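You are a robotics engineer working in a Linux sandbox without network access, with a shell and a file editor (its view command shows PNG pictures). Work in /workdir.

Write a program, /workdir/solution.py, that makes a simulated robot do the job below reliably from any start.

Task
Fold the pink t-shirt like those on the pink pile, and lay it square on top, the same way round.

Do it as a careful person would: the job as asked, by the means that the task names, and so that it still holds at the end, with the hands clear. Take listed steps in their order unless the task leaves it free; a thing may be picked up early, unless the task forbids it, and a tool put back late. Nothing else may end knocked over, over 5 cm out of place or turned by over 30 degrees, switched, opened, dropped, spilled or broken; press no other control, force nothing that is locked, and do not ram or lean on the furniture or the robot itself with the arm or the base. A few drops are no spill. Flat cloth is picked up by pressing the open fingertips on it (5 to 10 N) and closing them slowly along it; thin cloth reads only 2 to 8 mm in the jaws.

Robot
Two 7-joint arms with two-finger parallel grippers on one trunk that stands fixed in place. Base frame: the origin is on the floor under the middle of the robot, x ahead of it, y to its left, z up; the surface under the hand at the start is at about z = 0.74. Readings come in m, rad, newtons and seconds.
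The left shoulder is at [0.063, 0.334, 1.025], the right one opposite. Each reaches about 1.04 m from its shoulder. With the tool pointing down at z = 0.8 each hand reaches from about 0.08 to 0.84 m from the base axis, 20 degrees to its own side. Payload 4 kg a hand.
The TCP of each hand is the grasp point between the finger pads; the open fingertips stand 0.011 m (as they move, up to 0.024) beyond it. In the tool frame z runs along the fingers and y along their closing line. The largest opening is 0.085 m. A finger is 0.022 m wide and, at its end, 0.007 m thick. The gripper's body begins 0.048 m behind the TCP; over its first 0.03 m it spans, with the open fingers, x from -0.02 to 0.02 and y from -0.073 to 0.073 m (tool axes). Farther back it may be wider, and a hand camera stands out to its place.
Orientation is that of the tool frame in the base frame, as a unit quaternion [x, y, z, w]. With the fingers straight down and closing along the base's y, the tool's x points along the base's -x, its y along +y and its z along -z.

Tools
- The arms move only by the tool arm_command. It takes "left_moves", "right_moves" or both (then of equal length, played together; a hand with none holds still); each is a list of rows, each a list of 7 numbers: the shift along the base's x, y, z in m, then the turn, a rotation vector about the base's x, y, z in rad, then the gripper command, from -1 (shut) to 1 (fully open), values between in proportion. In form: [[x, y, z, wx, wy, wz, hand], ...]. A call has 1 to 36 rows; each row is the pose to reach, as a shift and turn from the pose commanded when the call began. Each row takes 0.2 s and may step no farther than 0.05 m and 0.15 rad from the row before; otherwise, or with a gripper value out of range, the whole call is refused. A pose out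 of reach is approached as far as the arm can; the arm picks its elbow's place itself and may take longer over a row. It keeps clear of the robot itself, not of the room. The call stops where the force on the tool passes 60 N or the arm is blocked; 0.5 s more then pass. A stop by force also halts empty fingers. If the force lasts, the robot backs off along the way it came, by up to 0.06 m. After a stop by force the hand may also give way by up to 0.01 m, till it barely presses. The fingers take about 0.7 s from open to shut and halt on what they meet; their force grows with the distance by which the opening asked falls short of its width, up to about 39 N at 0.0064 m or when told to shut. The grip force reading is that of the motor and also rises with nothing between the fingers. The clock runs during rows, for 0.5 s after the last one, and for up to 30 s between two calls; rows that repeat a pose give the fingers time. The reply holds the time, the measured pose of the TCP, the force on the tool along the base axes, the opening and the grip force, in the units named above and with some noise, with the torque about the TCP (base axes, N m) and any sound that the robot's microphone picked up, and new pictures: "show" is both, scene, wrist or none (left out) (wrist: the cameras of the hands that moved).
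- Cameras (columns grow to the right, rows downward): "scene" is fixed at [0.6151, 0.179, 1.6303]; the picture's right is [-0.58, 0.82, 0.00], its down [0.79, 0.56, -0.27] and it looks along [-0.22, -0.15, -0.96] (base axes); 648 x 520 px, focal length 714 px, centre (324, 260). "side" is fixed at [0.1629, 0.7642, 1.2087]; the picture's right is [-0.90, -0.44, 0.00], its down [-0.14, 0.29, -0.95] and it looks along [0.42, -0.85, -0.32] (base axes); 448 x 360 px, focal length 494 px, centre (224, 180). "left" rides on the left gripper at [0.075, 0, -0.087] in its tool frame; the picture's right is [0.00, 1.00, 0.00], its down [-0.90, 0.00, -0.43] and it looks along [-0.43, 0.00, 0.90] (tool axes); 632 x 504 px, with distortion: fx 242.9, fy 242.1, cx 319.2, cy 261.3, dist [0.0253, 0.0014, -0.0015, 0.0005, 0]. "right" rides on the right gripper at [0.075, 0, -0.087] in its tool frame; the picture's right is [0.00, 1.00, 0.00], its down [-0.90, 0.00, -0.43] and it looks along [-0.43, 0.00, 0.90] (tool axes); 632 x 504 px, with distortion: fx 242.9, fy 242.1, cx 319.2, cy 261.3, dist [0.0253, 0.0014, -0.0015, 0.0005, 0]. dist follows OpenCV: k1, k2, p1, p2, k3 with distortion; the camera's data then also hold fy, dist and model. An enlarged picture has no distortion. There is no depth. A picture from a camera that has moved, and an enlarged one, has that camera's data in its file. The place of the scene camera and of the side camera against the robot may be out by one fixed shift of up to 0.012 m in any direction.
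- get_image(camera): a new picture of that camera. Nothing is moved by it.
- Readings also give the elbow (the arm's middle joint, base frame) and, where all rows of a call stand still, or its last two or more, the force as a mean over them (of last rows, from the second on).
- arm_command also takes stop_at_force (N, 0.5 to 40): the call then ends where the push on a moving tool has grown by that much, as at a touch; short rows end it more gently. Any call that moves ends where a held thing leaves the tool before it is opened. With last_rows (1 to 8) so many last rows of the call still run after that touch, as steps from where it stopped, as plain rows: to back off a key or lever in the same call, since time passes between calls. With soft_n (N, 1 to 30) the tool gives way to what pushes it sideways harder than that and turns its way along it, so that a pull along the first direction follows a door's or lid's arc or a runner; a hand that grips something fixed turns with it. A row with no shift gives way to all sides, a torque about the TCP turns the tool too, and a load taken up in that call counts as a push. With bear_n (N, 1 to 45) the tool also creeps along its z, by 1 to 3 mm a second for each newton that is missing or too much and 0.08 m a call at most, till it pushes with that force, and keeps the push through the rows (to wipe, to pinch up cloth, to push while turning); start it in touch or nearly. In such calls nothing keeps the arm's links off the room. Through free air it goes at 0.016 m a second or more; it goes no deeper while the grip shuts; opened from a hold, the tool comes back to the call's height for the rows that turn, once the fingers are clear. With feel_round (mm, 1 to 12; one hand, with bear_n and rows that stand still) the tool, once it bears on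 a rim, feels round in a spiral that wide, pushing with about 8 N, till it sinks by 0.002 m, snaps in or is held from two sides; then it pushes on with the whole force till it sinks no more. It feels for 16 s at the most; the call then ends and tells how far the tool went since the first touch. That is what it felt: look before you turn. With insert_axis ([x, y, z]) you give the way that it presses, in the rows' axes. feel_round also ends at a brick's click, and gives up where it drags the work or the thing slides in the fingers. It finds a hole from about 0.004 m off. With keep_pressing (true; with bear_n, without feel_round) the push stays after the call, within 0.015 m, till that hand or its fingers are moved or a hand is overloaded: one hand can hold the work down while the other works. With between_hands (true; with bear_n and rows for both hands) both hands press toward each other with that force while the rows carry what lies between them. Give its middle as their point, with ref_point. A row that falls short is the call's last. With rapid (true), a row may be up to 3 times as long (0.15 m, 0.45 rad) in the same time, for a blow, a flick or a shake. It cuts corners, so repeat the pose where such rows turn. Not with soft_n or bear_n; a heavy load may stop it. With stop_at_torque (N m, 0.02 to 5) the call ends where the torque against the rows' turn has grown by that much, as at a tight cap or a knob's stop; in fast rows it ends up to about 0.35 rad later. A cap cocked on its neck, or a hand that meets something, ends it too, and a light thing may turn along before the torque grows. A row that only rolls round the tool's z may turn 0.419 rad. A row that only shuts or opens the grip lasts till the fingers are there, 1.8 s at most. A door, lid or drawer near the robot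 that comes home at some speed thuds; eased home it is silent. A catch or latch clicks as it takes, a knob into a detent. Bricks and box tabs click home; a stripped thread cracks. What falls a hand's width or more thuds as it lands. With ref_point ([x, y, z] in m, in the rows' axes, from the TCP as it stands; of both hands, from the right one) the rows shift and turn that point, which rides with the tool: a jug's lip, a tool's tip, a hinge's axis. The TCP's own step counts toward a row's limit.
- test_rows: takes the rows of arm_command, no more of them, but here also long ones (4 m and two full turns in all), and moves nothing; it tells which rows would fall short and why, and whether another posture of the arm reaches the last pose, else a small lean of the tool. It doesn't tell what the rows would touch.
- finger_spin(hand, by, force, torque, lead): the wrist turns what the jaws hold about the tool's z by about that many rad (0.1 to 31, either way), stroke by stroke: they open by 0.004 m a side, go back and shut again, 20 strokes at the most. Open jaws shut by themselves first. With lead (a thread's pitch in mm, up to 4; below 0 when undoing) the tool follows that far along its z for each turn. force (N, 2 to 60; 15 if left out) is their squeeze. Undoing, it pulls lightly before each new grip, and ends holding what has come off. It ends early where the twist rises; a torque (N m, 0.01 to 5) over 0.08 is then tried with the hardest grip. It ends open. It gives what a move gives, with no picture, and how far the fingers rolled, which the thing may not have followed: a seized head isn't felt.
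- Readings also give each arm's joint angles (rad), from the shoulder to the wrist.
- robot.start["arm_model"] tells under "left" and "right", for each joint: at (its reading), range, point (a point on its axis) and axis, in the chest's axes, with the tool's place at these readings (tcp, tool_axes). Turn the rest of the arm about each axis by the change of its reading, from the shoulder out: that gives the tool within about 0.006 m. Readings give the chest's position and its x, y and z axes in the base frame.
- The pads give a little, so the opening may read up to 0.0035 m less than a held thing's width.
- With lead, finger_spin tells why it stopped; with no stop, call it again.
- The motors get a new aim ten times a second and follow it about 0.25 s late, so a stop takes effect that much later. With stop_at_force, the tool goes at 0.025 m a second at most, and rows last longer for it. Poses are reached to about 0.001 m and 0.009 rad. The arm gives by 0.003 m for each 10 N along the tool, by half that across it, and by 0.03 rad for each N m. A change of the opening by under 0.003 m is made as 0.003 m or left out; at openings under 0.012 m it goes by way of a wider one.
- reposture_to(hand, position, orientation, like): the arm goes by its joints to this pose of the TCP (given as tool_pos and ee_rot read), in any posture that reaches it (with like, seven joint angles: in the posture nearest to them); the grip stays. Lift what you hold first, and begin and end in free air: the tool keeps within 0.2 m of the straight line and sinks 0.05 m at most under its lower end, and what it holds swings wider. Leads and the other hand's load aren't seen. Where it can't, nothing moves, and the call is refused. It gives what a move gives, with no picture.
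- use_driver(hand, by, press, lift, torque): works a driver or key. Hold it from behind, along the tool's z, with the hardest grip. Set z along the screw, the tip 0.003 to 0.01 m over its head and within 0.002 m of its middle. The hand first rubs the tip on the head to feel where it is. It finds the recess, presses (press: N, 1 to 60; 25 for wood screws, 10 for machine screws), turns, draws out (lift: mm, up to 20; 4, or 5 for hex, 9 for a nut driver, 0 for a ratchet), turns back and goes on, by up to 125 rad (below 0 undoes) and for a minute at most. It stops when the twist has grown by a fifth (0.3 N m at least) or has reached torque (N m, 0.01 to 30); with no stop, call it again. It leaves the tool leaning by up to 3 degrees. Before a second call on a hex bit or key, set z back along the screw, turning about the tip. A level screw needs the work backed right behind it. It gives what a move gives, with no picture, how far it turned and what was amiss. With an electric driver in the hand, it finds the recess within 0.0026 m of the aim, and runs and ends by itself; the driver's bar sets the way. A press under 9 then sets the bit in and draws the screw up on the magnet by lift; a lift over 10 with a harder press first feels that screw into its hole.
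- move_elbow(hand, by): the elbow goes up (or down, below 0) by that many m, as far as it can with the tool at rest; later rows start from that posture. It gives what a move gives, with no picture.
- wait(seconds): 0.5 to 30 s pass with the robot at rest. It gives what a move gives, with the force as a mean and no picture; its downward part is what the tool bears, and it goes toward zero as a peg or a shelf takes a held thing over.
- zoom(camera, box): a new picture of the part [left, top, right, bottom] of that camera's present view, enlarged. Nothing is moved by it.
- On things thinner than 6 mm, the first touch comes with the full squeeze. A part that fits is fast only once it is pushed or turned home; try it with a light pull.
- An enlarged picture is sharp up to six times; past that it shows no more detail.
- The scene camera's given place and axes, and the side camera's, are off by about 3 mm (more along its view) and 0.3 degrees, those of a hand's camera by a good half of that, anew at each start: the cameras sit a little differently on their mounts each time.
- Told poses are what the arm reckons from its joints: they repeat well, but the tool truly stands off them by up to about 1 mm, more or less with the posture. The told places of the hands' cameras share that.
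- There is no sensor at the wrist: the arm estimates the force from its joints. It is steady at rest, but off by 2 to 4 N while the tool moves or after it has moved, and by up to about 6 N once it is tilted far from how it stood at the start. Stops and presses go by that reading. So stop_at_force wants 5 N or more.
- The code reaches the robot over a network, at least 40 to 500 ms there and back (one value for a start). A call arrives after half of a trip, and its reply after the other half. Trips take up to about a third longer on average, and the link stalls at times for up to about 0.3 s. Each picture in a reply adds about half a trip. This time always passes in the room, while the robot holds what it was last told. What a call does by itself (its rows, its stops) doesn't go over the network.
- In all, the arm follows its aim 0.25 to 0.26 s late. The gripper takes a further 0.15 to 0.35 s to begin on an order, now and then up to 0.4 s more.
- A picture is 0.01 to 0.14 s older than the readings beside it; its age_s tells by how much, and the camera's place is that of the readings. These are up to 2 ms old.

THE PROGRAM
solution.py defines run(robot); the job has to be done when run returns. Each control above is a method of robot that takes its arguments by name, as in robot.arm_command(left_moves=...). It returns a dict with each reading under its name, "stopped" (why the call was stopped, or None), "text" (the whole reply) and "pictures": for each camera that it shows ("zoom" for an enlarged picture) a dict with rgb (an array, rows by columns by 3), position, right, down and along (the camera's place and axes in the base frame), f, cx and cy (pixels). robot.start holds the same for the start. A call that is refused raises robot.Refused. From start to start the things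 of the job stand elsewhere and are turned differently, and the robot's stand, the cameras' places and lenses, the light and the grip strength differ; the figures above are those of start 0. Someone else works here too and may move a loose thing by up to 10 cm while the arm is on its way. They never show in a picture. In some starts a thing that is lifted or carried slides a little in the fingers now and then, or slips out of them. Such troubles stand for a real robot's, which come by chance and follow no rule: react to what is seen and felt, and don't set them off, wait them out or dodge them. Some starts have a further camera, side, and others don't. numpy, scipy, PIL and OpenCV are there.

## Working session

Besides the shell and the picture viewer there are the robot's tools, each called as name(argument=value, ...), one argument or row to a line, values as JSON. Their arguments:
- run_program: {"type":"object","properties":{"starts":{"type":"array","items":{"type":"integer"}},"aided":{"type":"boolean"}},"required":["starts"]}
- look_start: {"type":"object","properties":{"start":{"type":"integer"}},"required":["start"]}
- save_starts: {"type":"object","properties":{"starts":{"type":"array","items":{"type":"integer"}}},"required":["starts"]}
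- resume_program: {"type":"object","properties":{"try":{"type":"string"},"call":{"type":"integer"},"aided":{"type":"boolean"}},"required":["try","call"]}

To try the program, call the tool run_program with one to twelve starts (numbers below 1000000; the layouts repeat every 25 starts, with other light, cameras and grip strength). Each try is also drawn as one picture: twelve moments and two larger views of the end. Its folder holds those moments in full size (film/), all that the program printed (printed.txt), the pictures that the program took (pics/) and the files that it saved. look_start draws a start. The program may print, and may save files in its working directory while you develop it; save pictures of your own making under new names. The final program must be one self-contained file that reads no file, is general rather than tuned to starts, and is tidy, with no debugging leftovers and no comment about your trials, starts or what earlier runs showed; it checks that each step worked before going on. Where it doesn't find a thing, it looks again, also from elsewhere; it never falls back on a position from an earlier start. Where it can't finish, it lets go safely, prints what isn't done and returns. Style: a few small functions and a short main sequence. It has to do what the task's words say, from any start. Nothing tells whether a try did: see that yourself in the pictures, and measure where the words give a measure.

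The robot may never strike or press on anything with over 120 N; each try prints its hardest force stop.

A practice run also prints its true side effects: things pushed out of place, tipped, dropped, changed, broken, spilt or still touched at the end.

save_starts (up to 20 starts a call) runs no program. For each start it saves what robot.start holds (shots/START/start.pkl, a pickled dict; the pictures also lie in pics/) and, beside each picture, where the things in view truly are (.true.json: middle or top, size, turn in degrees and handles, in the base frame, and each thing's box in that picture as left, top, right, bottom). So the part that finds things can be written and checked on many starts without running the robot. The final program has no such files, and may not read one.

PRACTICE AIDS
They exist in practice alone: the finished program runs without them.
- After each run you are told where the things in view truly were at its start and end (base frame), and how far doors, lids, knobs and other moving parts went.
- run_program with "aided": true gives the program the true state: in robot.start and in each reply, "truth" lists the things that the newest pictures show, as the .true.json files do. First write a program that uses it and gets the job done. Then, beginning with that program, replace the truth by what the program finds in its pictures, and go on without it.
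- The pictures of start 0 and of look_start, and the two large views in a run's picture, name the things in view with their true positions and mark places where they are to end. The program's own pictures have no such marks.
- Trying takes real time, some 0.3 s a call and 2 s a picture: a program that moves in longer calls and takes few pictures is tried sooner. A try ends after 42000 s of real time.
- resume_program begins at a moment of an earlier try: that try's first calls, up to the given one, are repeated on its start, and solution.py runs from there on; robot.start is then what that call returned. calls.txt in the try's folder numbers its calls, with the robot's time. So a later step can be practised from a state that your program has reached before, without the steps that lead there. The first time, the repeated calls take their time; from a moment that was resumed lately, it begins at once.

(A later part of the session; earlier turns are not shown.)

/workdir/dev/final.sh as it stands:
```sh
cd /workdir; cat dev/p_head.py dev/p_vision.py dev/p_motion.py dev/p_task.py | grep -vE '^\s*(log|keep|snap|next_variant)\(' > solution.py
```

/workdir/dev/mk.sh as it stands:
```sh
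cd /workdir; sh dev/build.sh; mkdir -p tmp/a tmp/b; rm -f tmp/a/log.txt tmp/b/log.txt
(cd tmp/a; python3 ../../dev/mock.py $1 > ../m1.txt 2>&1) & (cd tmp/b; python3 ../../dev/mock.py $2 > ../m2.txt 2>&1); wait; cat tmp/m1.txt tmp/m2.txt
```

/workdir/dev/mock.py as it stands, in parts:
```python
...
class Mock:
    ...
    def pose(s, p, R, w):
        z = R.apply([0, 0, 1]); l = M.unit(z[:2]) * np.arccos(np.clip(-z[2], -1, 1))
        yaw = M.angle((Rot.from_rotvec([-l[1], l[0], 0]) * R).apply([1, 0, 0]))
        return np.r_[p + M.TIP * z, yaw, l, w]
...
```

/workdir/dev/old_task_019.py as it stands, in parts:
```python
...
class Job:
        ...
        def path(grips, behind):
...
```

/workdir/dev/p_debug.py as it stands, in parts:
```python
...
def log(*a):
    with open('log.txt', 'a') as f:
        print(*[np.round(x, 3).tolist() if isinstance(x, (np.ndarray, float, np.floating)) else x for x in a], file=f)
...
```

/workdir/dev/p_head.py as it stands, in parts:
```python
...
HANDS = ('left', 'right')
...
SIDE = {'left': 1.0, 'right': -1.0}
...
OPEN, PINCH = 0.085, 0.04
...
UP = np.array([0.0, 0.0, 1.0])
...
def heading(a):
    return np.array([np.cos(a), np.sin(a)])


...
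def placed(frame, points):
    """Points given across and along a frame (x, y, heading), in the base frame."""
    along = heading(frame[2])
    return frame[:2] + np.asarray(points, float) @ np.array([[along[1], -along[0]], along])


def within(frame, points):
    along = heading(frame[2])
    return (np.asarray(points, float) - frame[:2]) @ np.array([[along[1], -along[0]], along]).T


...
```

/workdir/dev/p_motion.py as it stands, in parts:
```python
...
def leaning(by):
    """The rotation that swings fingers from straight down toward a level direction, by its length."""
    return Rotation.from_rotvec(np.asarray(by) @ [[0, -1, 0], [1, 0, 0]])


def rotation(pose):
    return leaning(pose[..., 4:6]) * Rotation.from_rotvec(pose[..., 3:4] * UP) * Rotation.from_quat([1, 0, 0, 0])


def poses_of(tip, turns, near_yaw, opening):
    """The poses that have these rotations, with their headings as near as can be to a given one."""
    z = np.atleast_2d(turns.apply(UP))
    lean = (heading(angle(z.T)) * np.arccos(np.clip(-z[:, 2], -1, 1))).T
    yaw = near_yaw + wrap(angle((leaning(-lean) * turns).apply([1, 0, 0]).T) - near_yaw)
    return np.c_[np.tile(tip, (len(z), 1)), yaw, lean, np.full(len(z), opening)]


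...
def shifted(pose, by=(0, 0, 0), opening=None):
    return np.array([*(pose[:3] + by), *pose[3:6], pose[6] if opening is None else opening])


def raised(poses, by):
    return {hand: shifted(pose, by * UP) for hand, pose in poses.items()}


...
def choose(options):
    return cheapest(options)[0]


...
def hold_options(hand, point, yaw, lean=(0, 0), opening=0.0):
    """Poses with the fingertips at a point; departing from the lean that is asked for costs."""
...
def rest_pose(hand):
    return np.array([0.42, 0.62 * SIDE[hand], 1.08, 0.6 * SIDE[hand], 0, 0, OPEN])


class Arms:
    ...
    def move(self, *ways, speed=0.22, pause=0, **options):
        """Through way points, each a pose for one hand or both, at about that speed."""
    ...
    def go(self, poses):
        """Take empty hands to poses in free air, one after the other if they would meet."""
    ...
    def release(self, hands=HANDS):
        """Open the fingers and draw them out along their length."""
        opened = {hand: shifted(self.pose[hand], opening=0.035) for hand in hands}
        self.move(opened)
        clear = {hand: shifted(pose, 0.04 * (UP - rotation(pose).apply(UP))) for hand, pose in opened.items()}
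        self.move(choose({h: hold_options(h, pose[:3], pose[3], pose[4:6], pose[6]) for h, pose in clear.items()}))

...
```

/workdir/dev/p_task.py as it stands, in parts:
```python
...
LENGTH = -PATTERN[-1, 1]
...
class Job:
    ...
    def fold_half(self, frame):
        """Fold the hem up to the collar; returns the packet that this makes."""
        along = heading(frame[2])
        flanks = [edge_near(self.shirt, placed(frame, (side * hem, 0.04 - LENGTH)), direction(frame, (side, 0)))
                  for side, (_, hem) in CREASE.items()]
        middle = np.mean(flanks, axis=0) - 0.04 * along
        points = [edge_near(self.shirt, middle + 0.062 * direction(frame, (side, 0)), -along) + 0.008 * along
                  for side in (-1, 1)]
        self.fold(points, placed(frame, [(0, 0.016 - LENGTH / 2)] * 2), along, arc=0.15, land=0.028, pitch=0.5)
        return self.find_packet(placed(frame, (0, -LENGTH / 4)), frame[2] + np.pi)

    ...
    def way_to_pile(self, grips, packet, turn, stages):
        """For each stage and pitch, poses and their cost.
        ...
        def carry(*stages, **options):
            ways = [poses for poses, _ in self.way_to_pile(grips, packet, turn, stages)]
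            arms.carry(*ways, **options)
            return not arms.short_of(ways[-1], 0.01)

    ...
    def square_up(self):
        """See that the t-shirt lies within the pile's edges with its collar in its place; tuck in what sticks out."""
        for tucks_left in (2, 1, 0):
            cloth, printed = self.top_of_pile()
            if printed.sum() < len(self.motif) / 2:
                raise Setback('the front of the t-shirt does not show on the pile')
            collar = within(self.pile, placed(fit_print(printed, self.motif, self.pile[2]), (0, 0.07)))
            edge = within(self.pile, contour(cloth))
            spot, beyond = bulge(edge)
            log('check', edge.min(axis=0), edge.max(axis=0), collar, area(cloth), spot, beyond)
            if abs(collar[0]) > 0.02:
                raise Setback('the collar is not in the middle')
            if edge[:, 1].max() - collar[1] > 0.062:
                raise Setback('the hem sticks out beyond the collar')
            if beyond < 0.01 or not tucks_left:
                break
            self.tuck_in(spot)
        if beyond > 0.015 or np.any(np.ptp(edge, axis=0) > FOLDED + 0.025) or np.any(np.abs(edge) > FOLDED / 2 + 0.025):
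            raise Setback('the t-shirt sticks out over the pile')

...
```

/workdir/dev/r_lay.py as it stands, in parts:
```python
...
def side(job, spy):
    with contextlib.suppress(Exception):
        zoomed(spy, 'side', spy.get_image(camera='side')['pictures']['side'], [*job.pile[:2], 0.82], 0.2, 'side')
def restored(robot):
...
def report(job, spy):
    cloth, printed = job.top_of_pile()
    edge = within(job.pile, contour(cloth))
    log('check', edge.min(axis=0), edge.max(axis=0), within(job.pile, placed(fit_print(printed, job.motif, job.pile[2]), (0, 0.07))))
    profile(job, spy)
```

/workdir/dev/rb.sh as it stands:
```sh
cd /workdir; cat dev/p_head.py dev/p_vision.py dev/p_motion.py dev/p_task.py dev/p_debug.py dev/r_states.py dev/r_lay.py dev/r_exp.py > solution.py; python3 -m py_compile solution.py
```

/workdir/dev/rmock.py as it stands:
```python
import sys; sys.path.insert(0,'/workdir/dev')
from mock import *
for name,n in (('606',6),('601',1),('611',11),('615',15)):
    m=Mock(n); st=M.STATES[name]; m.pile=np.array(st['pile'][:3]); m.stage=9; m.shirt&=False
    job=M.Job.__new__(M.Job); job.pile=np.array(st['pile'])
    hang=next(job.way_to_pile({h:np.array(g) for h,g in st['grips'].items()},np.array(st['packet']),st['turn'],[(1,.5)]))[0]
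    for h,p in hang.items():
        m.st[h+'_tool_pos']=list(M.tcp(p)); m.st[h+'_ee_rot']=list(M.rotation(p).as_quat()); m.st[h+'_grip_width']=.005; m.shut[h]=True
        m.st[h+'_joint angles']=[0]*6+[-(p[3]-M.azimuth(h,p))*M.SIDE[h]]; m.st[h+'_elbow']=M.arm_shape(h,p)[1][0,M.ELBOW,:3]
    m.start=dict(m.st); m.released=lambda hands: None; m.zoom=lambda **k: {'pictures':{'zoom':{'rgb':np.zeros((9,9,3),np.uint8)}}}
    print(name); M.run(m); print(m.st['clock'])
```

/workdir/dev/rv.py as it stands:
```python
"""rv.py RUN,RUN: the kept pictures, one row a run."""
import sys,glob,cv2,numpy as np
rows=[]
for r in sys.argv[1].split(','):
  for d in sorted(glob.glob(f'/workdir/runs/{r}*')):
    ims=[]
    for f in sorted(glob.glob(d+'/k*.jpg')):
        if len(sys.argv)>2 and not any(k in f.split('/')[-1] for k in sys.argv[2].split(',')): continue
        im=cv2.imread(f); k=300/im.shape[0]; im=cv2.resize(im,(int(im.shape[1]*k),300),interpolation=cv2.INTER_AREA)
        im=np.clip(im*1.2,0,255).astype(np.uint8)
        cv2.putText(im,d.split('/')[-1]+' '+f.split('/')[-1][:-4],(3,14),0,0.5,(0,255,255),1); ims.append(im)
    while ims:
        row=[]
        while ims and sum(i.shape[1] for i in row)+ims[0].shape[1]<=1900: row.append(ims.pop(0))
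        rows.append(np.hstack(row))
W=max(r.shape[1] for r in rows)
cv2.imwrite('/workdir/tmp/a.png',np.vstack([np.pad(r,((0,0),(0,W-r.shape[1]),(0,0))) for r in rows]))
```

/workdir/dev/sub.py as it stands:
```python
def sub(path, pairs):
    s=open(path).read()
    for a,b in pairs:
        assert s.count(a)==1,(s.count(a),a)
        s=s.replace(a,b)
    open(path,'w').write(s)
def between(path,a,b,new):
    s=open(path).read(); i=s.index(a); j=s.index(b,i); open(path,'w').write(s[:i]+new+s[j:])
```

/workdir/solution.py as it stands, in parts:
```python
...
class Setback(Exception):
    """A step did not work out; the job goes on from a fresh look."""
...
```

View /workdir/tmp/a.png

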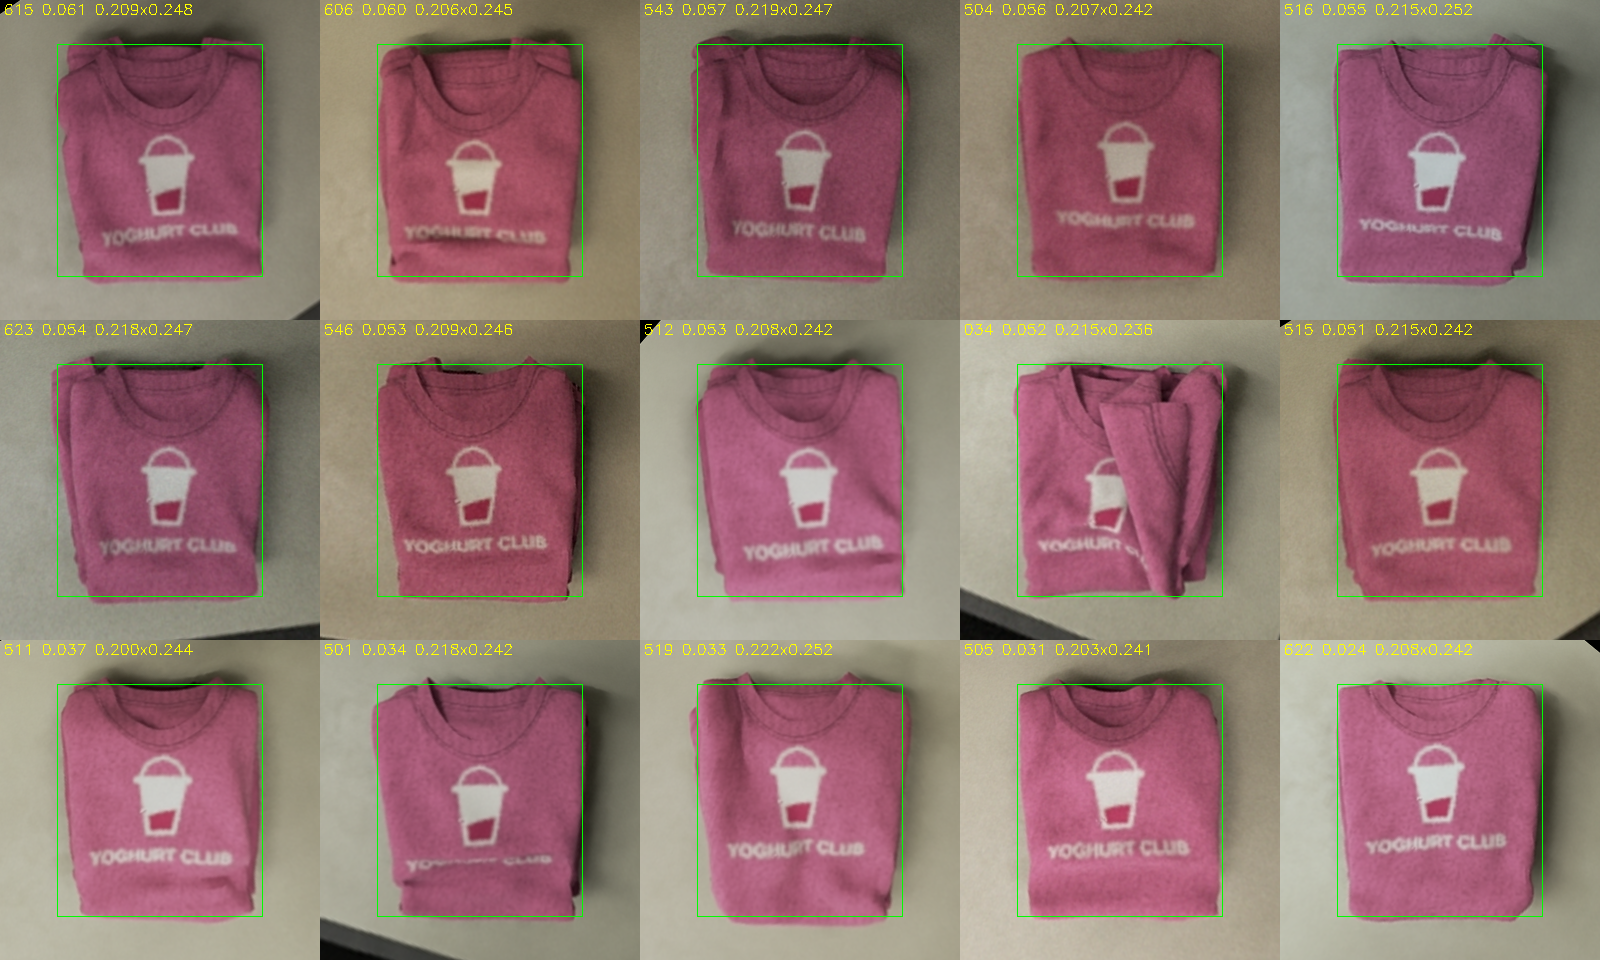

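```bash
cd /workdir/dev; python3 - <<'E'
from sub import *
between('r_lay.py',"    for h in HANDS:\n        log(h, 'is'","    return spy, job, grips",
"""    along = heading(job.pile[2])
    def undone(p):
        return {h: poses_of(grips[h][:3], (leaning(p * along) * leaning(0.25 * SIDE[h] * np.array([along[1], -along[0]])) * Rotation.from_rotvec(turn * UP)).inv() * rotation(job.arms.pose[h]), job.arms.pose[h][3] - turn, 0)[0] for h in HANDS}
    p = min(np.arange(0, 1.25, 0.1), key=lambda p: sum(abs(g[4:6] @ heading(packet[2])) for g in undone(p).values()))
    grips = undone(p)
    for h in HANDS:
        grips[h][:2] = placed(packet, (within(job.pile, job.arms.pose[h][:2])[0], 0.1))
    log('pitch', p, *grips.values())
""")
open('r_lay.py','a').write('''
def stroke(job, path, across=0.0, opening=OPEN, speed=0.08):
    def at(along, z):
        point = placed(job.pile, (across, along))
        return choose({'right': hold_options('right', [*point, job.pile[3] + z - 0.013 * (opening > 0.06)], job.pile[2], opening=opening)})
    job.arms.go({'left': rest_pose('left'), **at(path[0][0], 0.12)})
    job.arms.move(*(at(*p) for p in path), speed=speed)
    side(job, job.arms.robot)
    job.arms.move(at(path[-1][0], 0.12))
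''')
E
cat > r_exp.py <<'E'
def run(robot):
    spy, job, grips, packet, turn = restored(robot); arms = job.arms
    arms.carry(*[p for p, _ in job.way_to_pile(grips, packet, turn, [(s, 0.4) for s in (1.25, 1.6, 1.9, 2)])], speed=0.15)
    side(job, spy)
    arms.release()
    report(job, spy)
    stroke(job, [(-0.06, 0.05), (-0.075, 0.026), (-0.105, 0.028), (-0.125, 0.04)])
    report(job, spy)
E
sh rb.sh; cd ../tmp/a; python3 ../../dev/rmock.py
```

```text
606
25.000000000000004
601
24.2
611
24.600000000000005
615
   !! stage 9 t 8.4 slack -0.072 gap 0.269 [ 0.69 -0.09  0.82] [ 0.57 -0.34  1.07]
   !! stage 9 t 12.4 slack -0.042 gap 0.28 [0.42 0.62 1.08] [ 0.52 -0.31  0.88]
   !! stage 9 t 22.2 slack -0.072 gap 0.269 [ 0.69 -0.09  0.82] [ 0.57 -0.34  1.07]
26.2
```

resume_program(
  try="033_start601",
  call=95,
  aided=true,
)

```text
start 601: the program ran to its end; ended at 325 s after 24 calls; force stops 0; side effects: none; picture: runs/036_start601/film.png
truly, at the start (base frame, m): pink t-shirt middle [0.459, -0.018, 0.766], its own corners (two of the hem, then the upper outer ends) [[0.419, 0.011, 0.742], [0.463, -0.033, 0.767], [0.389, 0.086, 0.742], [0.413, -0.094, 0.741]], the middle of its top edge [0.556, 0.062, 0.743], 20% lying open; folded pink t-shirt middle [0.43, -0.408, 0.771], turned -69.0 degrees; folded pink t-shirt middle [0.439, -0.397, 0.75], turned -72.0 degrees
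truly, at the end (base frame, m): pink t-shirt middle [0.418, -0.418, 0.794], its own corners (two of the hem, then the upper outer ends) [[0.53, -0.336, 0.793], [0.566, -0.434, 0.791], [0.449, -0.348, 0.796], [0.455, -0.449, 0.794]], the middle of its top edge [0.517, -0.368, 0.792], 26% lying open; folded pink t-shirt middle [0.439, -0.397, 0.75], turned -72.0 degrees; folded pink t-shirt middle [0.43, -0.408, 0.771], turned -69.0 degrees
```

```bash
cd /workdir; cut -c1-260 runs/036*/log.txt; python3 dev/rv.py 036
```

```text
state 601 [-0.006, -0.003, 0.004]
pitch 0.5 [0.596, -0.007, 0.741, -2.79, -0.47, -0.171, 0.0] [0.464, -0.054, 0.748, -2.793, -0.002, -0.002, 0.0]
#1 t=264.3 real=181 rows=13 | l:[0.3108, -0.3729, 0.8244] F[2.1, -1.2, 0.4] w0.0052 e[0.15, 0.0, 1.27] q [1.3, 1.0, -0.0, 1.2, 0.5, 0.5, -0.4] | r:[0.3623, -0.5163, 0.8265] F[-1.7, 1.0, 4.4] w0.0047 e[0.23, -0.4, 1.4] q [-0.4, 0.4, 0.4, 2.2, -0.8, 0.5, 0.2] 
#2 get_image {'camera': 'side'}
   truth [[0.53, -0.337, 0.79], [0.566, -0.434, 0.791], [0.452, -0.347, 0.796], [0.458, -0.45, 0.794]] [0.532, -0.376, 0.79] 0.24 0.82 [[0.312, -0.36, 0.8], [0.372, -0.528, 0.805], [0.56, -0.475, 0.812], [0.504, -0.281, 0.79]]
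   truth [0.43, -0.408, 0.771] -69.0
   truth [0.439, -0.397, 0.75] -72.0
#3 zoom {'camera': 'side', 'box': [191, 140, 358, 240]}
#4 t=267.9 real=227 rows=1 | l:[0.3107, -0.373, 0.8241] F[0.0, -0.8, -0.5] w0.0351 e[0.16, 0.0, 1.27] q [1.3, 1.0, -0.0, 1.2, 0.5, 0.5, -0.4] | r:[0.3625, -0.5163, 0.826] F[-1.3, 0.3, 3.2] w0.0348 e[0.23, -0.4, 1.4] q [-0.4, 0.4, 0.4, 2.2, -0.8, 0.5, 0.2] 
#5 t=269.5 real=240 rows=2 | l:[0.2976, -0.3572, 0.8981] F[0.4, 0.1, -0.2] w0.0351 e[0.15, 0.04, 1.31] q [1.3, 0.8, -0.1, 1.3, 0.5, 0.6, -0.4] | r:[0.3538, -0.5188, 0.9053] F[-3.0, 0.6, 1.5] w0.0348 e[0.16, -0.36, 1.43] q [-0.2, 0.2, 0.6, 2.2, -0.5, 0.7, -0.1]
#6 t=273.0 real=242 rows=12 rapid | l:[0.4187, 0.6207, 1.1048] F[0.3, -0.1, 0.4] w0.0853 e[0.19, 0.41, 1.42] q [-0.5, 0.4, 0.3, 1.2, -0.1, 1.6, 0.2] | r:[0.4523, -0.4137, 1.0939] F[-2.5, 0.0, 1.7] w0.0853 e[0.17, -0.33, 1.43] q [0.1, 0.3, 0.4, 1.4, -0.1, 1.5, 
#7 get_image {'camera': 'right'}
   truth [[0.53, -0.336, 0.79], [0.566, -0.434, 0.79], [0.453, -0.347, 0.796], [0.459, -0.449, 0.794]] [0.533, -0.375, 0.789] 0.25 0.818 [[0.301, -0.366, 0.807], [0.357, -0.53, 0.804], [0.561, -0.474, 0.811], [0.504, -0.28, 0.789]]
check [-0.097, -0.123] [0.111, 0.12] [0.011, 0.081]
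#8 t=279.2 real=246 rows=12 rapid | l:[0.3067, -0.146, 0.832] F[0.6, -1.7, -0.8] w0.0848 e[0.47, 0.27, 1.07] q [0.2, 1.5, -1.2, 2.4, -0.3, -1.3, 1.4] 
#9 move_elbow {'hand': 'left', 'by': np.float64(0.24517872212507094)}
#10 get_image {'camera': 'left'}
#11 zoom {'camera': 'left', 'box': [148, 28, 444, 205]}
#12 t=289.4 real=252 rows=12 rapid | l:[0.4184, 0.621, 1.1053] F[0.3, 1.6, 0.3] w0.0853 e[0.22, 0.38, 1.41] q [-0.3, 0.4, 0.7, 1.2, 2.9, -1.6, -2.9] | r:[0.378, -0.4301, 0.9035] F[-1.1, -1.7, 2.0] w0.0853 e[0.17, -0.35, 1.43] q [-0.1, 0.3, 0.3, 2.1, -0.1, 0.8,
#13 t=292.4 real=266 rows=11 | r:[0.3168, -0.4521, 0.8239] F[-1.2, -0.3, 0.7] w0.0853 e[0.21, -0.38, 1.42] q [-0.3, 0.4, 0.2, 2.3, -0.2, 0.5, 1.0] 
#14 get_image {'camera': 'side'}
   truth [[0.53, -0.336, 0.793], [0.566, -0.434, 0.791], [0.449, -0.348, 0.796], [0.455, -0.449, 0.794]] [0.517, -0.368, 0.792] 0.26 0.833 [[0.286, -0.371, 0.787], [0.351, -0.533, 0.796], [0.559, -0.465, 0.801], [0.504, -0.28, 0.789]]
#15 zoom {'camera': 'side', 'box': [191, 140, 358, 240]}
#16 t=294.9 real=274 rows=2 | r:[0.3183, -0.4532, 0.9035] F[-0.4, -1.1, 2.4] w0.0853 e[0.16, -0.36, 1.43] q [-0.2, 0.2, 0.3, 2.1, -0.1, 0.9, 0.9] 
#17 t=295.9 real=275 rows=1 | l:[0.4194, 0.6199, 1.1042] F[-0.3, 0.5, 1.2] w0.0853 e[0.22, 0.38, 1.41] q [-0.3, 0.4, 0.7, 1.2, 2.9, -1.6, -2.9] 
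REPOSTURE clock: 312.8
left_tool_pos: [0.4201, 0.6199, 1.1034]
left_ee_rot: [0.956, 0.295, 0.001, 0.001]
left_force: [0.2, 0.4, -0.1]
left_torque: [0.26, -0.04, 0.01]
left_grip_width: 0.0848
left_grasp_force: 0.0
left_joint angles: [-0.702, 0.36, -0.03, 1.23, 0.007, 1.552, 0.077]
left_elbow: [0.169, 0.4299, 1.4189]
right_tool_pos: [0.3187, -0.4533, 0.9039]
right_ee_rot: [0.984, 0.17, -0.043, -0.03]
right_force: [-0.8, -0.2, 1.8]
right_torque: [0.22, -0.34, 0.06]
right_grip_width: 0.0853
right_grasp_force: 0.1
right_joint angles: [-0.197, 0.232, 0.298, 2.133, -0.079, 0.892, 0.887]
right_elbow: [0.1561, -
#18 reposture_to {'hand': 'left', 'position': [0.42, 0.62, 1.1045], 'orientation': [0.955336489125606, 0.29552020666133955, 0.0, 0.0], 'like': [-0.68, 0.4, 0.0, 1.25, 0.0, 1.5, 0.0]}
#19 t=314.6 real=284 rows=4 rapid | l:[0.4197, 0.62, 1.1057] F[-0.2, -0.4, 0.2] w0.0853 e[0.17, 0.43, 1.42] q [-0.7, 0.4, -0.0, 1.2, 0.0, 1.6, 0.1] | r:[0.4515, -0.414, 1.0944] F[-3.5, 0.5, 0.7] w0.0853 e[0.17, -0.33, 1.43] q [0.0, 0.2, 0.3, 1.4, -0.1, 1.5, 0.
#20 get_image {'camera': 'right'}
check [-0.102, -0.135] [0.106, 0.116] [-0.016, 0.046]
#21 t=320.5 real=287 rows=12 rapid | l:[0.3087, -0.1456, 0.8337] F[0.3, -0.8, -0.9] w0.0848 e[0.43, 0.22, 1.19] q [0.3, 1.2, -0.9, 2.4, -0.1, -1.1, 1.0] 
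#22 move_elbow {'hand': 'left', 'by': np.float64(0.13097872212507086)}
#23 get_image {'camera': 'left'}
#24 zoom {'camera': 'left', 'box': [148, 27, 444, 205]}
```

View /workdir/tmp/a.png

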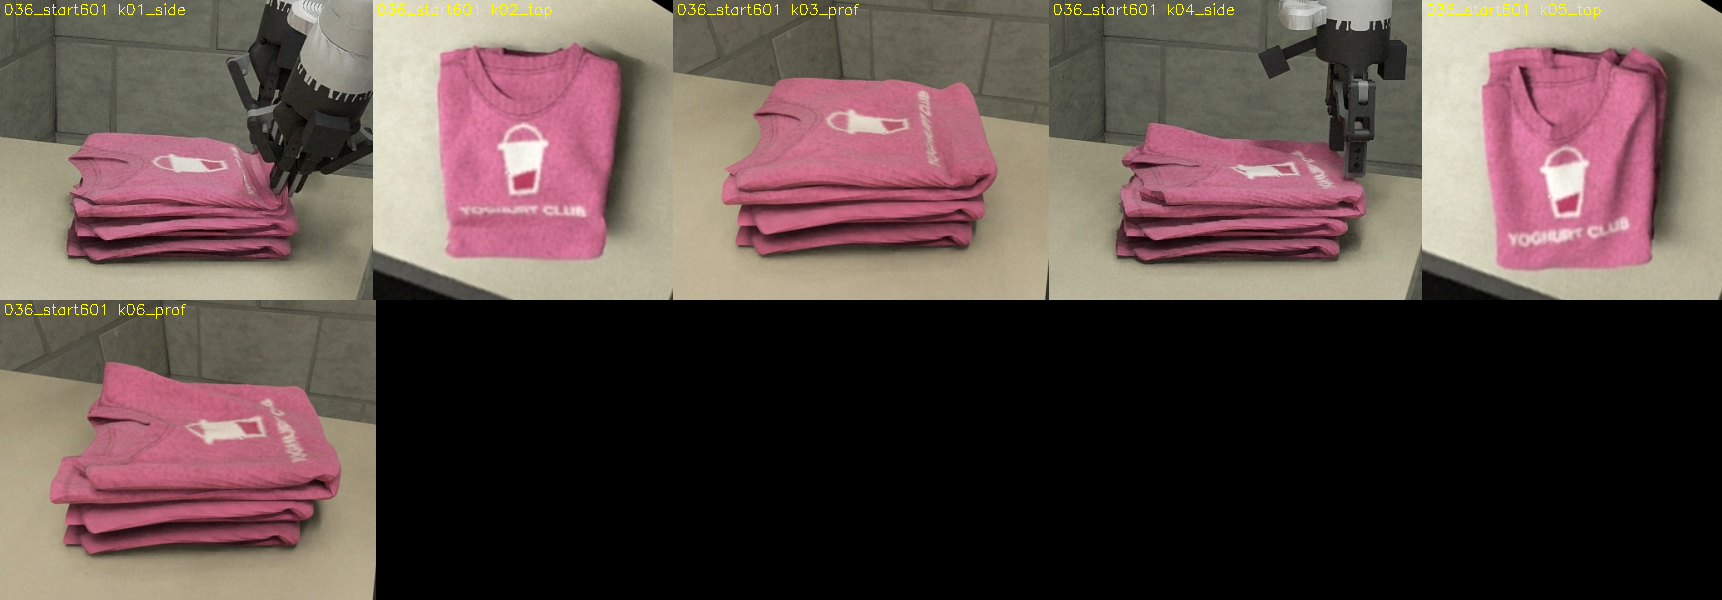

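```bash
cd /workdir/dev; cat > r_exp.py <<'E'
def run(robot):
    spy, job, grips, packet, turn = restored(robot); arms = job.arms
    ways = [p for p, _ in job.way_to_pile(grips, packet, turn, [(s, 0.4) for s in (1.25, 1.6, 1.9, 2)])]
    arms.carry(*ways[:3], raised(ways[3], 0.013), speed=0.15)
    side(job, spy)
    arms.release()
    report(job, spy)
E
sh rb.sh
```

```text
(no output)
```

resume_program(
  try="033_start601",
  call=95,
  aided=true,
)

```text
start 601: the program ran to its end; ended at 285 s after 11 calls; force stops 0; side effects: none; picture: runs/037_start601/film.png
truly, at the start (base frame, m): pink t-shirt middle [0.459, -0.018, 0.766], its own corners (two of the hem, then the upper outer ends) [[0.419, 0.011, 0.742], [0.463, -0.033, 0.767], [0.389, 0.086, 0.742], [0.413, -0.094, 0.741]], the middle of its top edge [0.556, 0.062, 0.743], 20% lying open; folded pink t-shirt middle [0.43, -0.408, 0.771], turned -69.0 degrees; folded pink t-shirt middle [0.439, -0.397, 0.75], turned -72.0 degrees
truly, at the end (base frame, m): pink t-shirt middle [0.419, -0.42, 0.795], its own corners (two of the hem, then the upper outer ends) [[0.523, -0.343, 0.788], [0.556, -0.432, 0.792], [0.445, -0.349, 0.794], [0.454, -0.451, 0.794]], the middle of its top edge [0.529, -0.374, 0.791], 25% lying open; folded pink t-shirt middle [0.439, -0.397, 0.75], turned -72.0 degrees; folded pink t-shirt middle [0.43, -0.408, 0.771], turned -69.0 degrees
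```

```bash
cd /workdir/dev; cat > r_exp.py <<'E'
def run(robot):
    spy, job, grips, packet, turn = restored(robot); arms = job.arms
    ways = [p for p, _ in job.way_to_pile(grips, packet, turn, [(s, 0.4) for s in (1.25, 1.6, 1.9, 2)])]
    arms.carry(*ways, speed=0.15)
    opened = {h: shifted(arms.pose[h], opening=0.016) for h in HANDS}
    arms.move(opened)
    side(job, spy)
    back = -heading(job.pile[2])
    arms.move(*(choose({h: hold_options(h, p[:3] + [*(b * back), u], p[3], p[4:6], o) for h, p in opened.items()}) for b, u, o in ((0.012, 0.01, 0.035), (0.03, 0.03, 0.035), (0.035, 0.08, 0.035))), speed=0.1)
    report(job, spy)
E
sh rb.sh
```

```text
(no output)
```

resume_program(
  try="033_start601",
  call=95,
  aided=true,
)

```text
start 601: the program ran to its end; ended at 285 s after 11 calls; force stops 0; side effects: none; picture: runs/038_start601/film.png
truly, at the start (base frame, m): pink t-shirt middle [0.459, -0.018, 0.766], its own corners (two of the hem, then the upper outer ends) [[0.419, 0.011, 0.742], [0.463, -0.033, 0.767], [0.389, 0.086, 0.742], [0.413, -0.094, 0.741]], the middle of its top edge [0.556, 0.062, 0.743], 20% lying open; folded pink t-shirt middle [0.43, -0.408, 0.771], turned -69.0 degrees; folded pink t-shirt middle [0.439, -0.397, 0.75], turned -72.0 degrees
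truly, at the end (base frame, m): pink t-shirt middle [0.426, -0.418, 0.795], its own corners (two of the hem, then the upper outer ends) [[0.531, -0.338, 0.788], [0.565, -0.431, 0.786], [0.45, -0.349, 0.791], [0.459, -0.449, 0.794]], the middle of its top edge [0.533, -0.375, 0.791], 25% lying open; folded pink t-shirt middle [0.439, -0.397, 0.75], turned -72.0 degrees; folded pink t-shirt middle [0.43, -0.408, 0.771], turned -69.0 degrees
```

```bash
cd /workdir; grep -hE "truth \[\[|check" runs/03[78]*/log.txt | cut -c1-260 ; python3 dev/rv.py 037,038
```

```text
   truth [[0.523, -0.343, 0.788], [0.556, -0.432, 0.793], [0.445, -0.349, 0.794], [0.454, -0.451, 0.794]] [0.529, -0.374, 0.792] 0.23 0.832 [[0.312, -0.36, 0.812], [0.362, -0.526, 0.799], [0.557, -0.473, 0.814], [0.499, -0.294, 0.785]]
   truth [[0.523, -0.343, 0.788], [0.556, -0.432, 0.793], [0.445, -0.349, 0.794], [0.454, -0.451, 0.794]] [0.529, -0.374, 0.792] 0.23 0.832 [[0.312, -0.359, 0.812], [0.362, -0.526, 0.8], [0.557, -0.473, 0.814], [0.499, -0.294, 0.785]]
   truth [[0.523, -0.343, 0.788], [0.556, -0.432, 0.792], [0.445, -0.349, 0.794], [0.454, -0.451, 0.794]] [0.529, -0.374, 0.791] 0.25 0.819 [[0.292, -0.37, 0.808], [0.349, -0.532, 0.806], [0.557, -0.472, 0.814], [0.499, -0.294, 0.785]]
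check [-0.098, -0.133] [0.107, 0.117] [-0.003, 0.071]
   truth [[0.531, -0.338, 0.788], [0.565, -0.431, 0.786], [0.451, -0.349, 0.791], [0.459, -0.449, 0.794]] [0.533, -0.375, 0.791] 0.24 0.819 [[0.311, -0.361, 0.802], [0.364, -0.527, 0.81], [0.561, -0.474, 0.81], [0.504, -0.283, 0.789]]
   truth [[0.531, -0.338, 0.788], [0.565, -0.431, 0.786], [0.45, -0.349, 0.791], [0.459, -0.449, 0.794]] [0.533, -0.375, 0.791] 0.25 0.817 [[0.298, -0.375, 0.797], [0.356, -0.53, 0.804], [0.561, -0.474, 0.81], [0.504, -0.283, 0.789]]
check [-0.096, -0.123] [0.11, 0.12] [0.005, 0.081]
```

View /workdir/tmp/a.png

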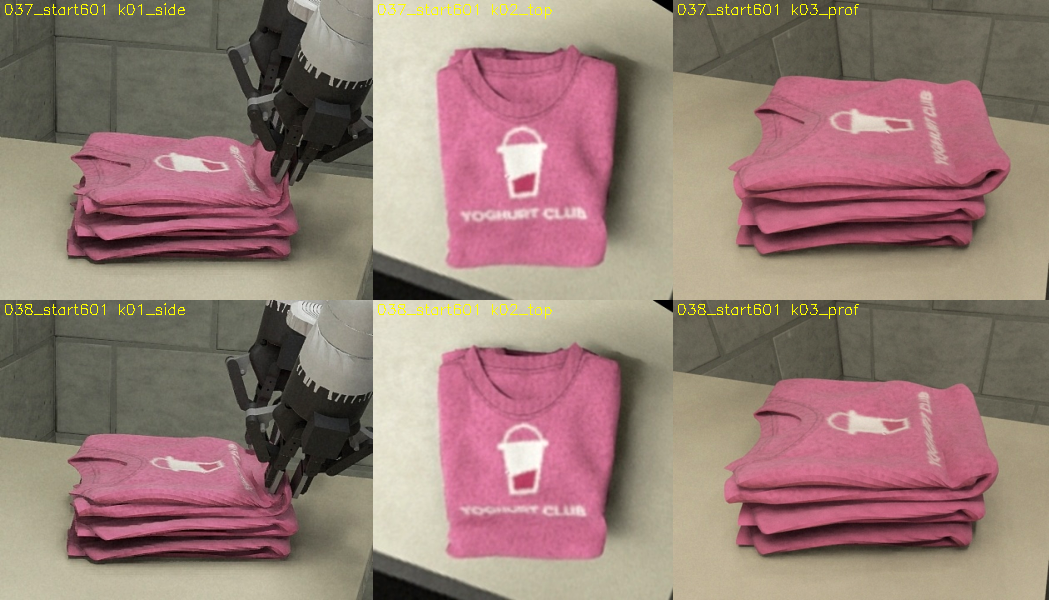

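```bash
cd /workdir/dev; python3 - <<'E'
from sub import *
sub('p_task.py',[
("""            if printed.sum() < len(self.motif) / 2:
                raise Setback('the front of the t-shirt does not show on the pile')""",
"""            if printed.sum() < 0.78 * len(self.motif):
                raise Setback('the front of the t-shirt does not lie open on the pile')"""),
("edge[:, 1].max() - collar[1] > 0.062","edge[:, 1].max() - collar[1] > 0.057"),
("(0, 0.016 - LENGTH / 2)","(0, 0.0145 - LENGTH / 2)"),
])
E
cd ..; sh dev/mk.sh "2 22" "3 8" | grep -v q7; sh dev/final.sh; cp solution.py dev/final_039.py; diff dev/final_032.py solution.py; python3 -m py_compile solution.py; awk 'length>120' solution.py; grep -nE "\b(log|keep|snap|open|imwrite)\(" solution.py
```

```text
== start 2
The t-shirt lies folded on the pile.
   pile err [0.19 0.24] clock 160 stage 8 pics 23 cpu 37
== start 22
The t-shirt lies folded on the pile.
   pile err [0.18 0.2 ] clock 159 stage 8 pics 23 cpu 42
== start 3
The t-shirt lies folded on the pile.
   pile err [0.02 0.15] clock 163 stage 8 pics 23 cpu 39
== start 8
The t-shirt lies folded on the pile.
   pile err [0.22 0.27] clock 167 stage 8 pics 25 cpu 40
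1033c1033
<         self.fold(points, placed(frame, [(0, 0.016 - LENGTH / 2)] * 2), along, arc=0.15, land=0.028, pitch=0.5)
---
>         self.fold(points, placed(frame, [(0, 0.0145 - LENGTH / 2)] * 2), along, arc=0.15, land=0.028, pitch=0.5)
1152,1153c1152,1153
<             if printed.sum() < len(self.motif) / 2:
<                 raise Setback('the front of the t-shirt does not show on the pile')
---
>             if printed.sum() < 0.78 * len(self.motif):
>                 raise Setback('the front of the t-shirt does not lie open on the pile')
1159c1159
<             if edge[:, 1].max() - collar[1] > 0.062:
---
>             if edge[:, 1].max() - collar[1] > 0.057:
189:            smooth = ndimage.gaussian_gradient_magnitude(np.log(rgb.sum(axis=2) + 10), 2) < 0.02
```

run_program(
  starts=[724,706,715,701,721,722,719,704,718,710,702,709],
)

```text
start 724: the program ran to its end; ended at 250 s after 105 calls; force stops 0; side effects: none; picture: runs/039_start724/film.png
truly, at the start (base frame, m): pink t-shirt middle [0.613, 0.023, 0.766], its own corners (two of the hem, then the upper outer ends) [[0.579, 0.06, 0.742], [0.614, 0.008, 0.767], [0.564, 0.139, 0.742], [0.555, -0.042, 0.741]], the middle of its top edge [0.724, 0.084, 0.743], 20% lying open; folded pink t-shirt middle [0.556, -0.338, 0.771], turned -90.0 degrees; folded pink t-shirt middle [0.565, -0.335, 0.75], turned -93.0 degrees
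truly, at the end (base frame, m): pink t-shirt middle [0.552, -0.339, 0.795], its own corners (two of the hem, then the upper outer ends) [[0.673, -0.293, 0.795], [0.67, -0.392, 0.794], [0.58, -0.295, 0.791], [0.594, -0.352, 0.791]], the middle of its top edge [0.663, -0.341, 0.798], 26% lying open
The t-shirt lies folded on the pile.

start 706: the program ran to its end; ended at 966 s after 415 calls; force stops 0; side effects: none; picture: runs/039_start706/film.png
truly, at the start (base frame, m): pink t-shirt middle [0.469, 0.021, 0.766], its own corners (two of the hem, then the upper outer ends) [[0.419, 0.026, 0.742], [0.479, 0.01, 0.767], [0.356, 0.077, 0.742], [0.467, -0.067, 0.741]], the middle of its top edge [0.513, 0.139, 0.743], 20% lying open; folded pink t-shirt middle [0.53, -0.4, 0.771], turned -105.0 degrees; folded pink t-shirt middle [0.54, -0.401, 0.75], turned -108.0 degrees
truly, at the end (base frame, m): pink t-shirt middle [0.52, -0.399, 0.795], its own corners (two of the hem, then the upper outer ends) [[0.651, -0.365, 0.791], [0.617, -0.519, 0.788], [0.573, -0.346, 0.796], [0.546, -0.451, 0.792]], the middle of its top edge [0.631, -0.429, 0.788], 26% lying open; folded pink t-shirt middle [0.524, -0.398, 0.771], turned -105.0 degrees; folded pink t-shirt middle [0.534, -0.4, 0.75], turned -107.0 degrees
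Setback: the t-shirt sticks out over the pile
Setback: the hem sticks out beyond the collar
The t-shirt lies folded on the pile.

start 715: the program ran to its end; ended at 1472 s after 650 calls; force stops 0; side effects: none; picture: runs/039_start715/film.png
truly, at the start (base frame, m): pink t-shirt middle [0.526, 0.03, 0.766], its own corners (two of the hem, then the upper outer ends) [[0.489, 0.062, 0.742], [0.529, 0.015, 0.767], [0.465, 0.14, 0.742], [0.475, -0.041, 0.741]], the middle of its top edge [0.63, 0.102, 0.743], 20% lying open; folded pink t-shirt middle [0.57, -0.341, 0.771], turned -120.0 degrees; folded pink t-shirt middle [0.58, -0.338, 0.75], turned -122.0 degrees
truly, at the end (base frame, m): pink t-shirt middle [0.425, 0.045, 0.754], its own corners (two of the hem, then the upper outer ends) [[0.405, 0.163, 0.741], [0.348, 0.244, 0.742], [0.606, 0.046, 0.754], [0.372, -0.039, 0.741]], the middle of its top edge [0.424, -0.118, 0.745], 39% lying open
Setback: the t-shirt would not lie flat
Setback: the t-shirt would not lie flat
Setback: the t-shirt would not lie flat
Not done: the t-shirt does not lie neatly folded on the pile (the t-shirt would not lie flat).

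start 701: the program ran to its end; ended at 275 s after 110 calls; force stops 0; side effects: none; picture: runs/039_start701/film.png
truly, at the start (base frame, m): pink t-shirt middle [0.459, -0.018, 0.766], its own corners (two of the hem, then the upper outer ends) [[0.419, 0.011, 0.742], [0.463, -0.033, 0.767], [0.389, 0.086, 0.742], [0.413, -0.094, 0.741]], the middle of its top edge [0.556, 0.062, 0.743], 20% lying open; folded pink t-shirt middle [0.43, -0.408, 0.771], turned -69.0 degrees; folded pink t-shirt middle [0.439, -0.397, 0.75], turned -72.0 degrees
truly, at the end (base frame, m): pink t-shirt middle [0.433, -0.418, 0.795], its own corners (two of the hem, then the upper outer ends) [[0.534, -0.33, 0.782], [0.555, -0.443, 0.788], [0.469, -0.346, 0.797], [0.477, -0.444, 0.795]], the middle of its top edge [0.545, -0.377, 0.783], 26% lying open; folded pink t-shirt middle [0.43, -0.408, 0.771], turned -69.0 degrees; folded pink t-shirt middle [0.439, -0.397, 0.75], turned -72.0 degrees
The t-shirt lies folded on the pile.

start 721: the program ran to its end; ended at 374 s after 134 calls; force stops 0; side effects: none; picture: runs/039_start721/film.png
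truly, at the start (base frame, m): pink t-shirt middle [0.435, -0.467, 0.766], its own corners (two of the hem, then the upper outer ends) [[0.39, -0.446, 0.742], [0.442, -0.48, 0.767], [0.345, -0.379, 0.742], [0.406, -0.55, 0.741]], the middle of its top edge [0.514, -0.368, 0.743], 20% lying open
truly, at the end (base frame, m): pink t-shirt middle [0.406, -0.801, 0.794], its own corners (two of the hem, then the upper outer ends) [[0.509, -0.706, 0.786], [0.51, -0.832, 0.793], [0.427, -0.756, 0.792], [0.481, -0.822, 0.794]], the middle of its top edge [0.521, -0.796, 0.772], 27% lying open; thermometer box middle [0.37, 0.71, 0.749], turned 4.0 degrees; folded pink t-shirt middle [0.391, -0.799, 0.771], turned -81.0 degrees; folded pink t-shirt middle [0.406, -0.786, 0.75], turned -83.0 degrees; white mailer right inner wall middle [0.342, 0.846, 0.741], turned to 0.0 degrees (shut 90.0, open 0.0)
truly, parts that move: white mailer right inner wall turns from 90 (shut) to 0 (open) degrees: 0 at the start, 0 to 0 on the way, 0 at the end; white mailer right wall top turns from 90 (shut) to 0 (open) degrees: 0 at the start, 0 to 0 on the way, 0 at the end
The t-shirt lies folded on the pile.

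start 722: the program ran to its end; ended at 270 s after 106 calls; force stops 0; side effects: none; picture: runs/039_start722/film.png
truly, at the start (base frame, m): pink t-shirt middle [0.524, -0.08, 0.766], its own corners (two of the hem, then the upper outer ends) [[0.477, -0.065, 0.742], [0.533, -0.092, 0.767], [0.424, -0.003, 0.742], [0.505, -0.166, 0.741]], the middle of its top edge [0.591, 0.027, 0.743], 20% lying open; folded pink t-shirt middle [0.602, -0.421, 0.771], turned -58.0 degrees; folded pink t-shirt middle [0.607, -0.412, 0.75], turned -61.0 degrees
truly, at the end (base frame, m): pink t-shirt middle [0.601, -0.433, 0.795], its own corners (two of the hem, then the upper outer ends) [[0.697, -0.338, 0.79], [0.732, -0.421, 0.786], [0.604, -0.356, 0.798], [0.651, -0.434, 0.795]], the middle of its top edge [0.705, -0.381, 0.79], 25% lying open; folded pink t-shirt middle [0.602, -0.421, 0.771], turned -58.0 degrees
The t-shirt lies folded on the pile.

start 719: the program ran to its end; ended at 306 s after 119 calls; force stops 0; side effects: none; picture: runs/039_start719/film.png
truly, at the start (base frame, m): pink t-shirt middle [0.519, 0.141, 0.766], its own corners (two of the hem, then the upper outer ends) [[0.484, 0.176, 0.742], [0.52, 0.126, 0.767], [0.466, 0.255, 0.742], [0.462, 0.073, 0.741]], the middle of its top edge [0.628, 0.204, 0.743], 20% lying open; folded pink t-shirt middle [0.521, -0.155, 0.771], turned -81.0 degrees; folded pink t-shirt middle [0.533, -0.143, 0.75], turned -84.0 degrees
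truly, at the end (base frame, m): pink t-shirt middle [0.525, -0.155, 0.796], its own corners (two of the hem, then the upper outer ends) [[0.633, -0.118, 0.785], [0.632, -0.191, 0.788], [0.576, -0.095, 0.8], [0.543, -0.192, 0.798]], the middle of its top edge [0.641, -0.138, 0.783], 25% lying open
The t-shirt lies folded on the pile.

start 704: the program ran to its end; ended at 714 s after 293 calls; force stops 0; side effects: none; picture: runs/039_start704/film.png
truly, at the start (base frame, m): pink t-shirt middle [0.528, -0.504, 0.766], its own corners (two of the hem, then the upper outer ends) [[0.483, -0.483, 0.742], [0.535, -0.517, 0.767], [0.438, -0.416, 0.742], [0.499, -0.587, 0.741]], the middle of its top edge [0.607, -0.406, 0.743], 20% lying open
truly, at the end (base frame, m): pink t-shirt middle [0.618, -0.757, 0.796], its own corners (two of the hem, then the upper outer ends) [[0.714, -0.709, 0.789], [0.744, -0.792, 0.782], [0.629, -0.723, 0.79], [0.688, -0.766, 0.81]], the middle of its top edge [0.729, -0.75, 0.782], 26% lying open; thermometer box middle [0.52, 0.66, 0.749], turned 4.0 degrees; white mailer right inner wall middle [0.492, 0.796, 0.741], turned to 0.0 degrees (shut 90.0, open 0.0); folded pink t-shirt middle [0.608, -0.761, 0.771], turned -82.0 degrees; white mailer right wall top middle [0.492, 0.83, 0.741], turned to 0.0 degrees (shut 90.0, open 0.0); folded pink t-shirt middle [0.63, -0.757, 0.75], turned -82.0 degrees; white mailer right outer wall middle [0.492, 0.865, 0.741], turned to 0.0 degrees (shut 90.0, open 0.0)
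truly, parts that move: white mailer right inner wall turns from 90 (shut) to 0 (open) degrees: 0 at the start, 0 to 0 on the way, 0 at the end; white mailer right wall top turns from 90 (shut) to 0 (open) degrees: 0 at the start, 0 to 0 on the way, 0 at the end; white mailer right front ear turns from 90 (shut) to 0 (open) degrees: -0 at the start, -0 to -0 on the way, -0 at the end; white mailer right outer wall turns from 90 (shut) to 0 (open) degrees: 0 at the start, 0 to 0 on the way, 0 at the end
Setback: the collar is not in the middle
The t-shirt lies folded on the pile.

start 718: the program ran to its end; ended at 339 s after 131 calls; force stops 0; side effects: none; picture: runs/039_start718/film.png
truly, at the start (base frame, m): pink t-shirt middle [0.553, -0.216, 0.766], its own corners (two of the hem, then the upper outer ends) [[0.506, -0.2, 0.742], [0.561, -0.229, 0.767], [0.455, -0.138, 0.742], [0.533, -0.302, 0.741]], the middle of its top edge [0.622, -0.11, 0.743], 20% lying open
truly, at the end (base frame, m): pink t-shirt middle [0.652, -0.593, 0.796], its own corners (two of the hem, then the upper outer ends) [[0.791, -0.566, 0.782], [0.732, -0.688, 0.783], [0.706, -0.558, 0.791], [0.716, -0.616, 0.786]], the middle of its top edge [0.755, -0.643, 0.781], 27% lying open; folded pink t-shirt middle [0.645, -0.593, 0.771], turned -109.0 degrees; folded pink t-shirt middle [0.653, -0.598, 0.75], turned -110.0 degrees
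The t-shirt lies folded on the pile.

start 710: the program ran to its end; ended at 282 s after 110 calls; force stops 0; side effects: none; picture: runs/039_start710/film.png
truly, at the start (base frame, m): pink t-shirt middle [0.473, 0.129, 0.766], its own corners (two of the hem, then the upper outer ends) [[0.432, 0.158, 0.742], [0.477, 0.114, 0.767], [0.402, 0.233, 0.742], [0.428, 0.053, 0.741]], the middle of its top edge [0.569, 0.21, 0.743], 20% lying open; folded pink t-shirt middle [0.449, -0.21, 0.771], turned -76.0 degrees; folded pink t-shirt middle [0.459, -0.197, 0.75], turned -78.0 degrees
truly, at the end (base frame, m): pink t-shirt middle [0.44, -0.209, 0.796], its own corners (two of the hem, then the upper outer ends) [[0.55, -0.145, 0.786], [0.57, -0.219, 0.79], [0.468, -0.137, 0.793], [0.464, -0.208, 0.798]], the middle of its top edge [0.552, -0.182, 0.787], 24% lying open
The t-shirt lies folded on the pile.

start 702: the program ran to its end; ended at 254 s after 107 calls; force stops 0; side effects: none; picture: runs/039_start702/film.png
truly, at the start (base frame, m): pink t-shirt middle [0.589, 0.007, 0.766], its own corners (two of the hem, then the upper outer ends) [[0.542, 0.022, 0.742], [0.597, -0.005, 0.767], [0.489, 0.083, 0.742], [0.571, -0.079, 0.741]], the middle of its top edge [0.655, 0.115, 0.743], 20% lying open; folded pink t-shirt middle [0.613, -0.384, 0.771], turned -69.0 degrees; folded pink t-shirt middle [0.621, -0.372, 0.75], turned -72.0 degrees
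truly, at the end (base frame, m): pink t-shirt middle [0.614, -0.397, 0.795], its own corners (two of the hem, then the upper outer ends) [[0.711, -0.297, 0.781], [0.744, -0.416, 0.79], [0.643, -0.327, 0.794], [0.669, -0.434, 0.797]], the middle of its top edge [0.719, -0.348, 0.784], 25% lying open
The t-shirt lies folded on the pile.

start 709: the program ran to its end; ended at 257 s after 104 calls; force stops 0; side effects: none; picture: runs/039_start709/film.png
truly, at the start (base frame, m): pink t-shirt middle [0.489, 0.052, 0.766], its own corners (two of the hem, then the upper outer ends) [[0.456, 0.09, 0.742], [0.489, 0.037, 0.767], [0.443, 0.17, 0.742], [0.428, -0.011, 0.741]], the middle of its top edge [0.601, 0.109, 0.743], 20% lying open; folded pink t-shirt middle [0.5, -0.332, 0.771], turned -81.0 degrees; folded pink t-shirt middle [0.511, -0.32, 0.75], turned -83.0 degrees
truly, at the end (base frame, m): pink t-shirt middle [0.498, -0.339, 0.797], its own corners (two of the hem, then the upper outer ends) [[0.614, -0.271, 0.78], [0.594, -0.371, 0.802], [0.519, -0.271, 0.794], [0.555, -0.349, 0.8]], the middle of its top edge [0.616, -0.331, 0.783], 26% lying open; folded pink t-shirt middle [0.5, -0.332, 0.771], turned -81.0 degrees
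The t-shirt lies folded on the pile.
```

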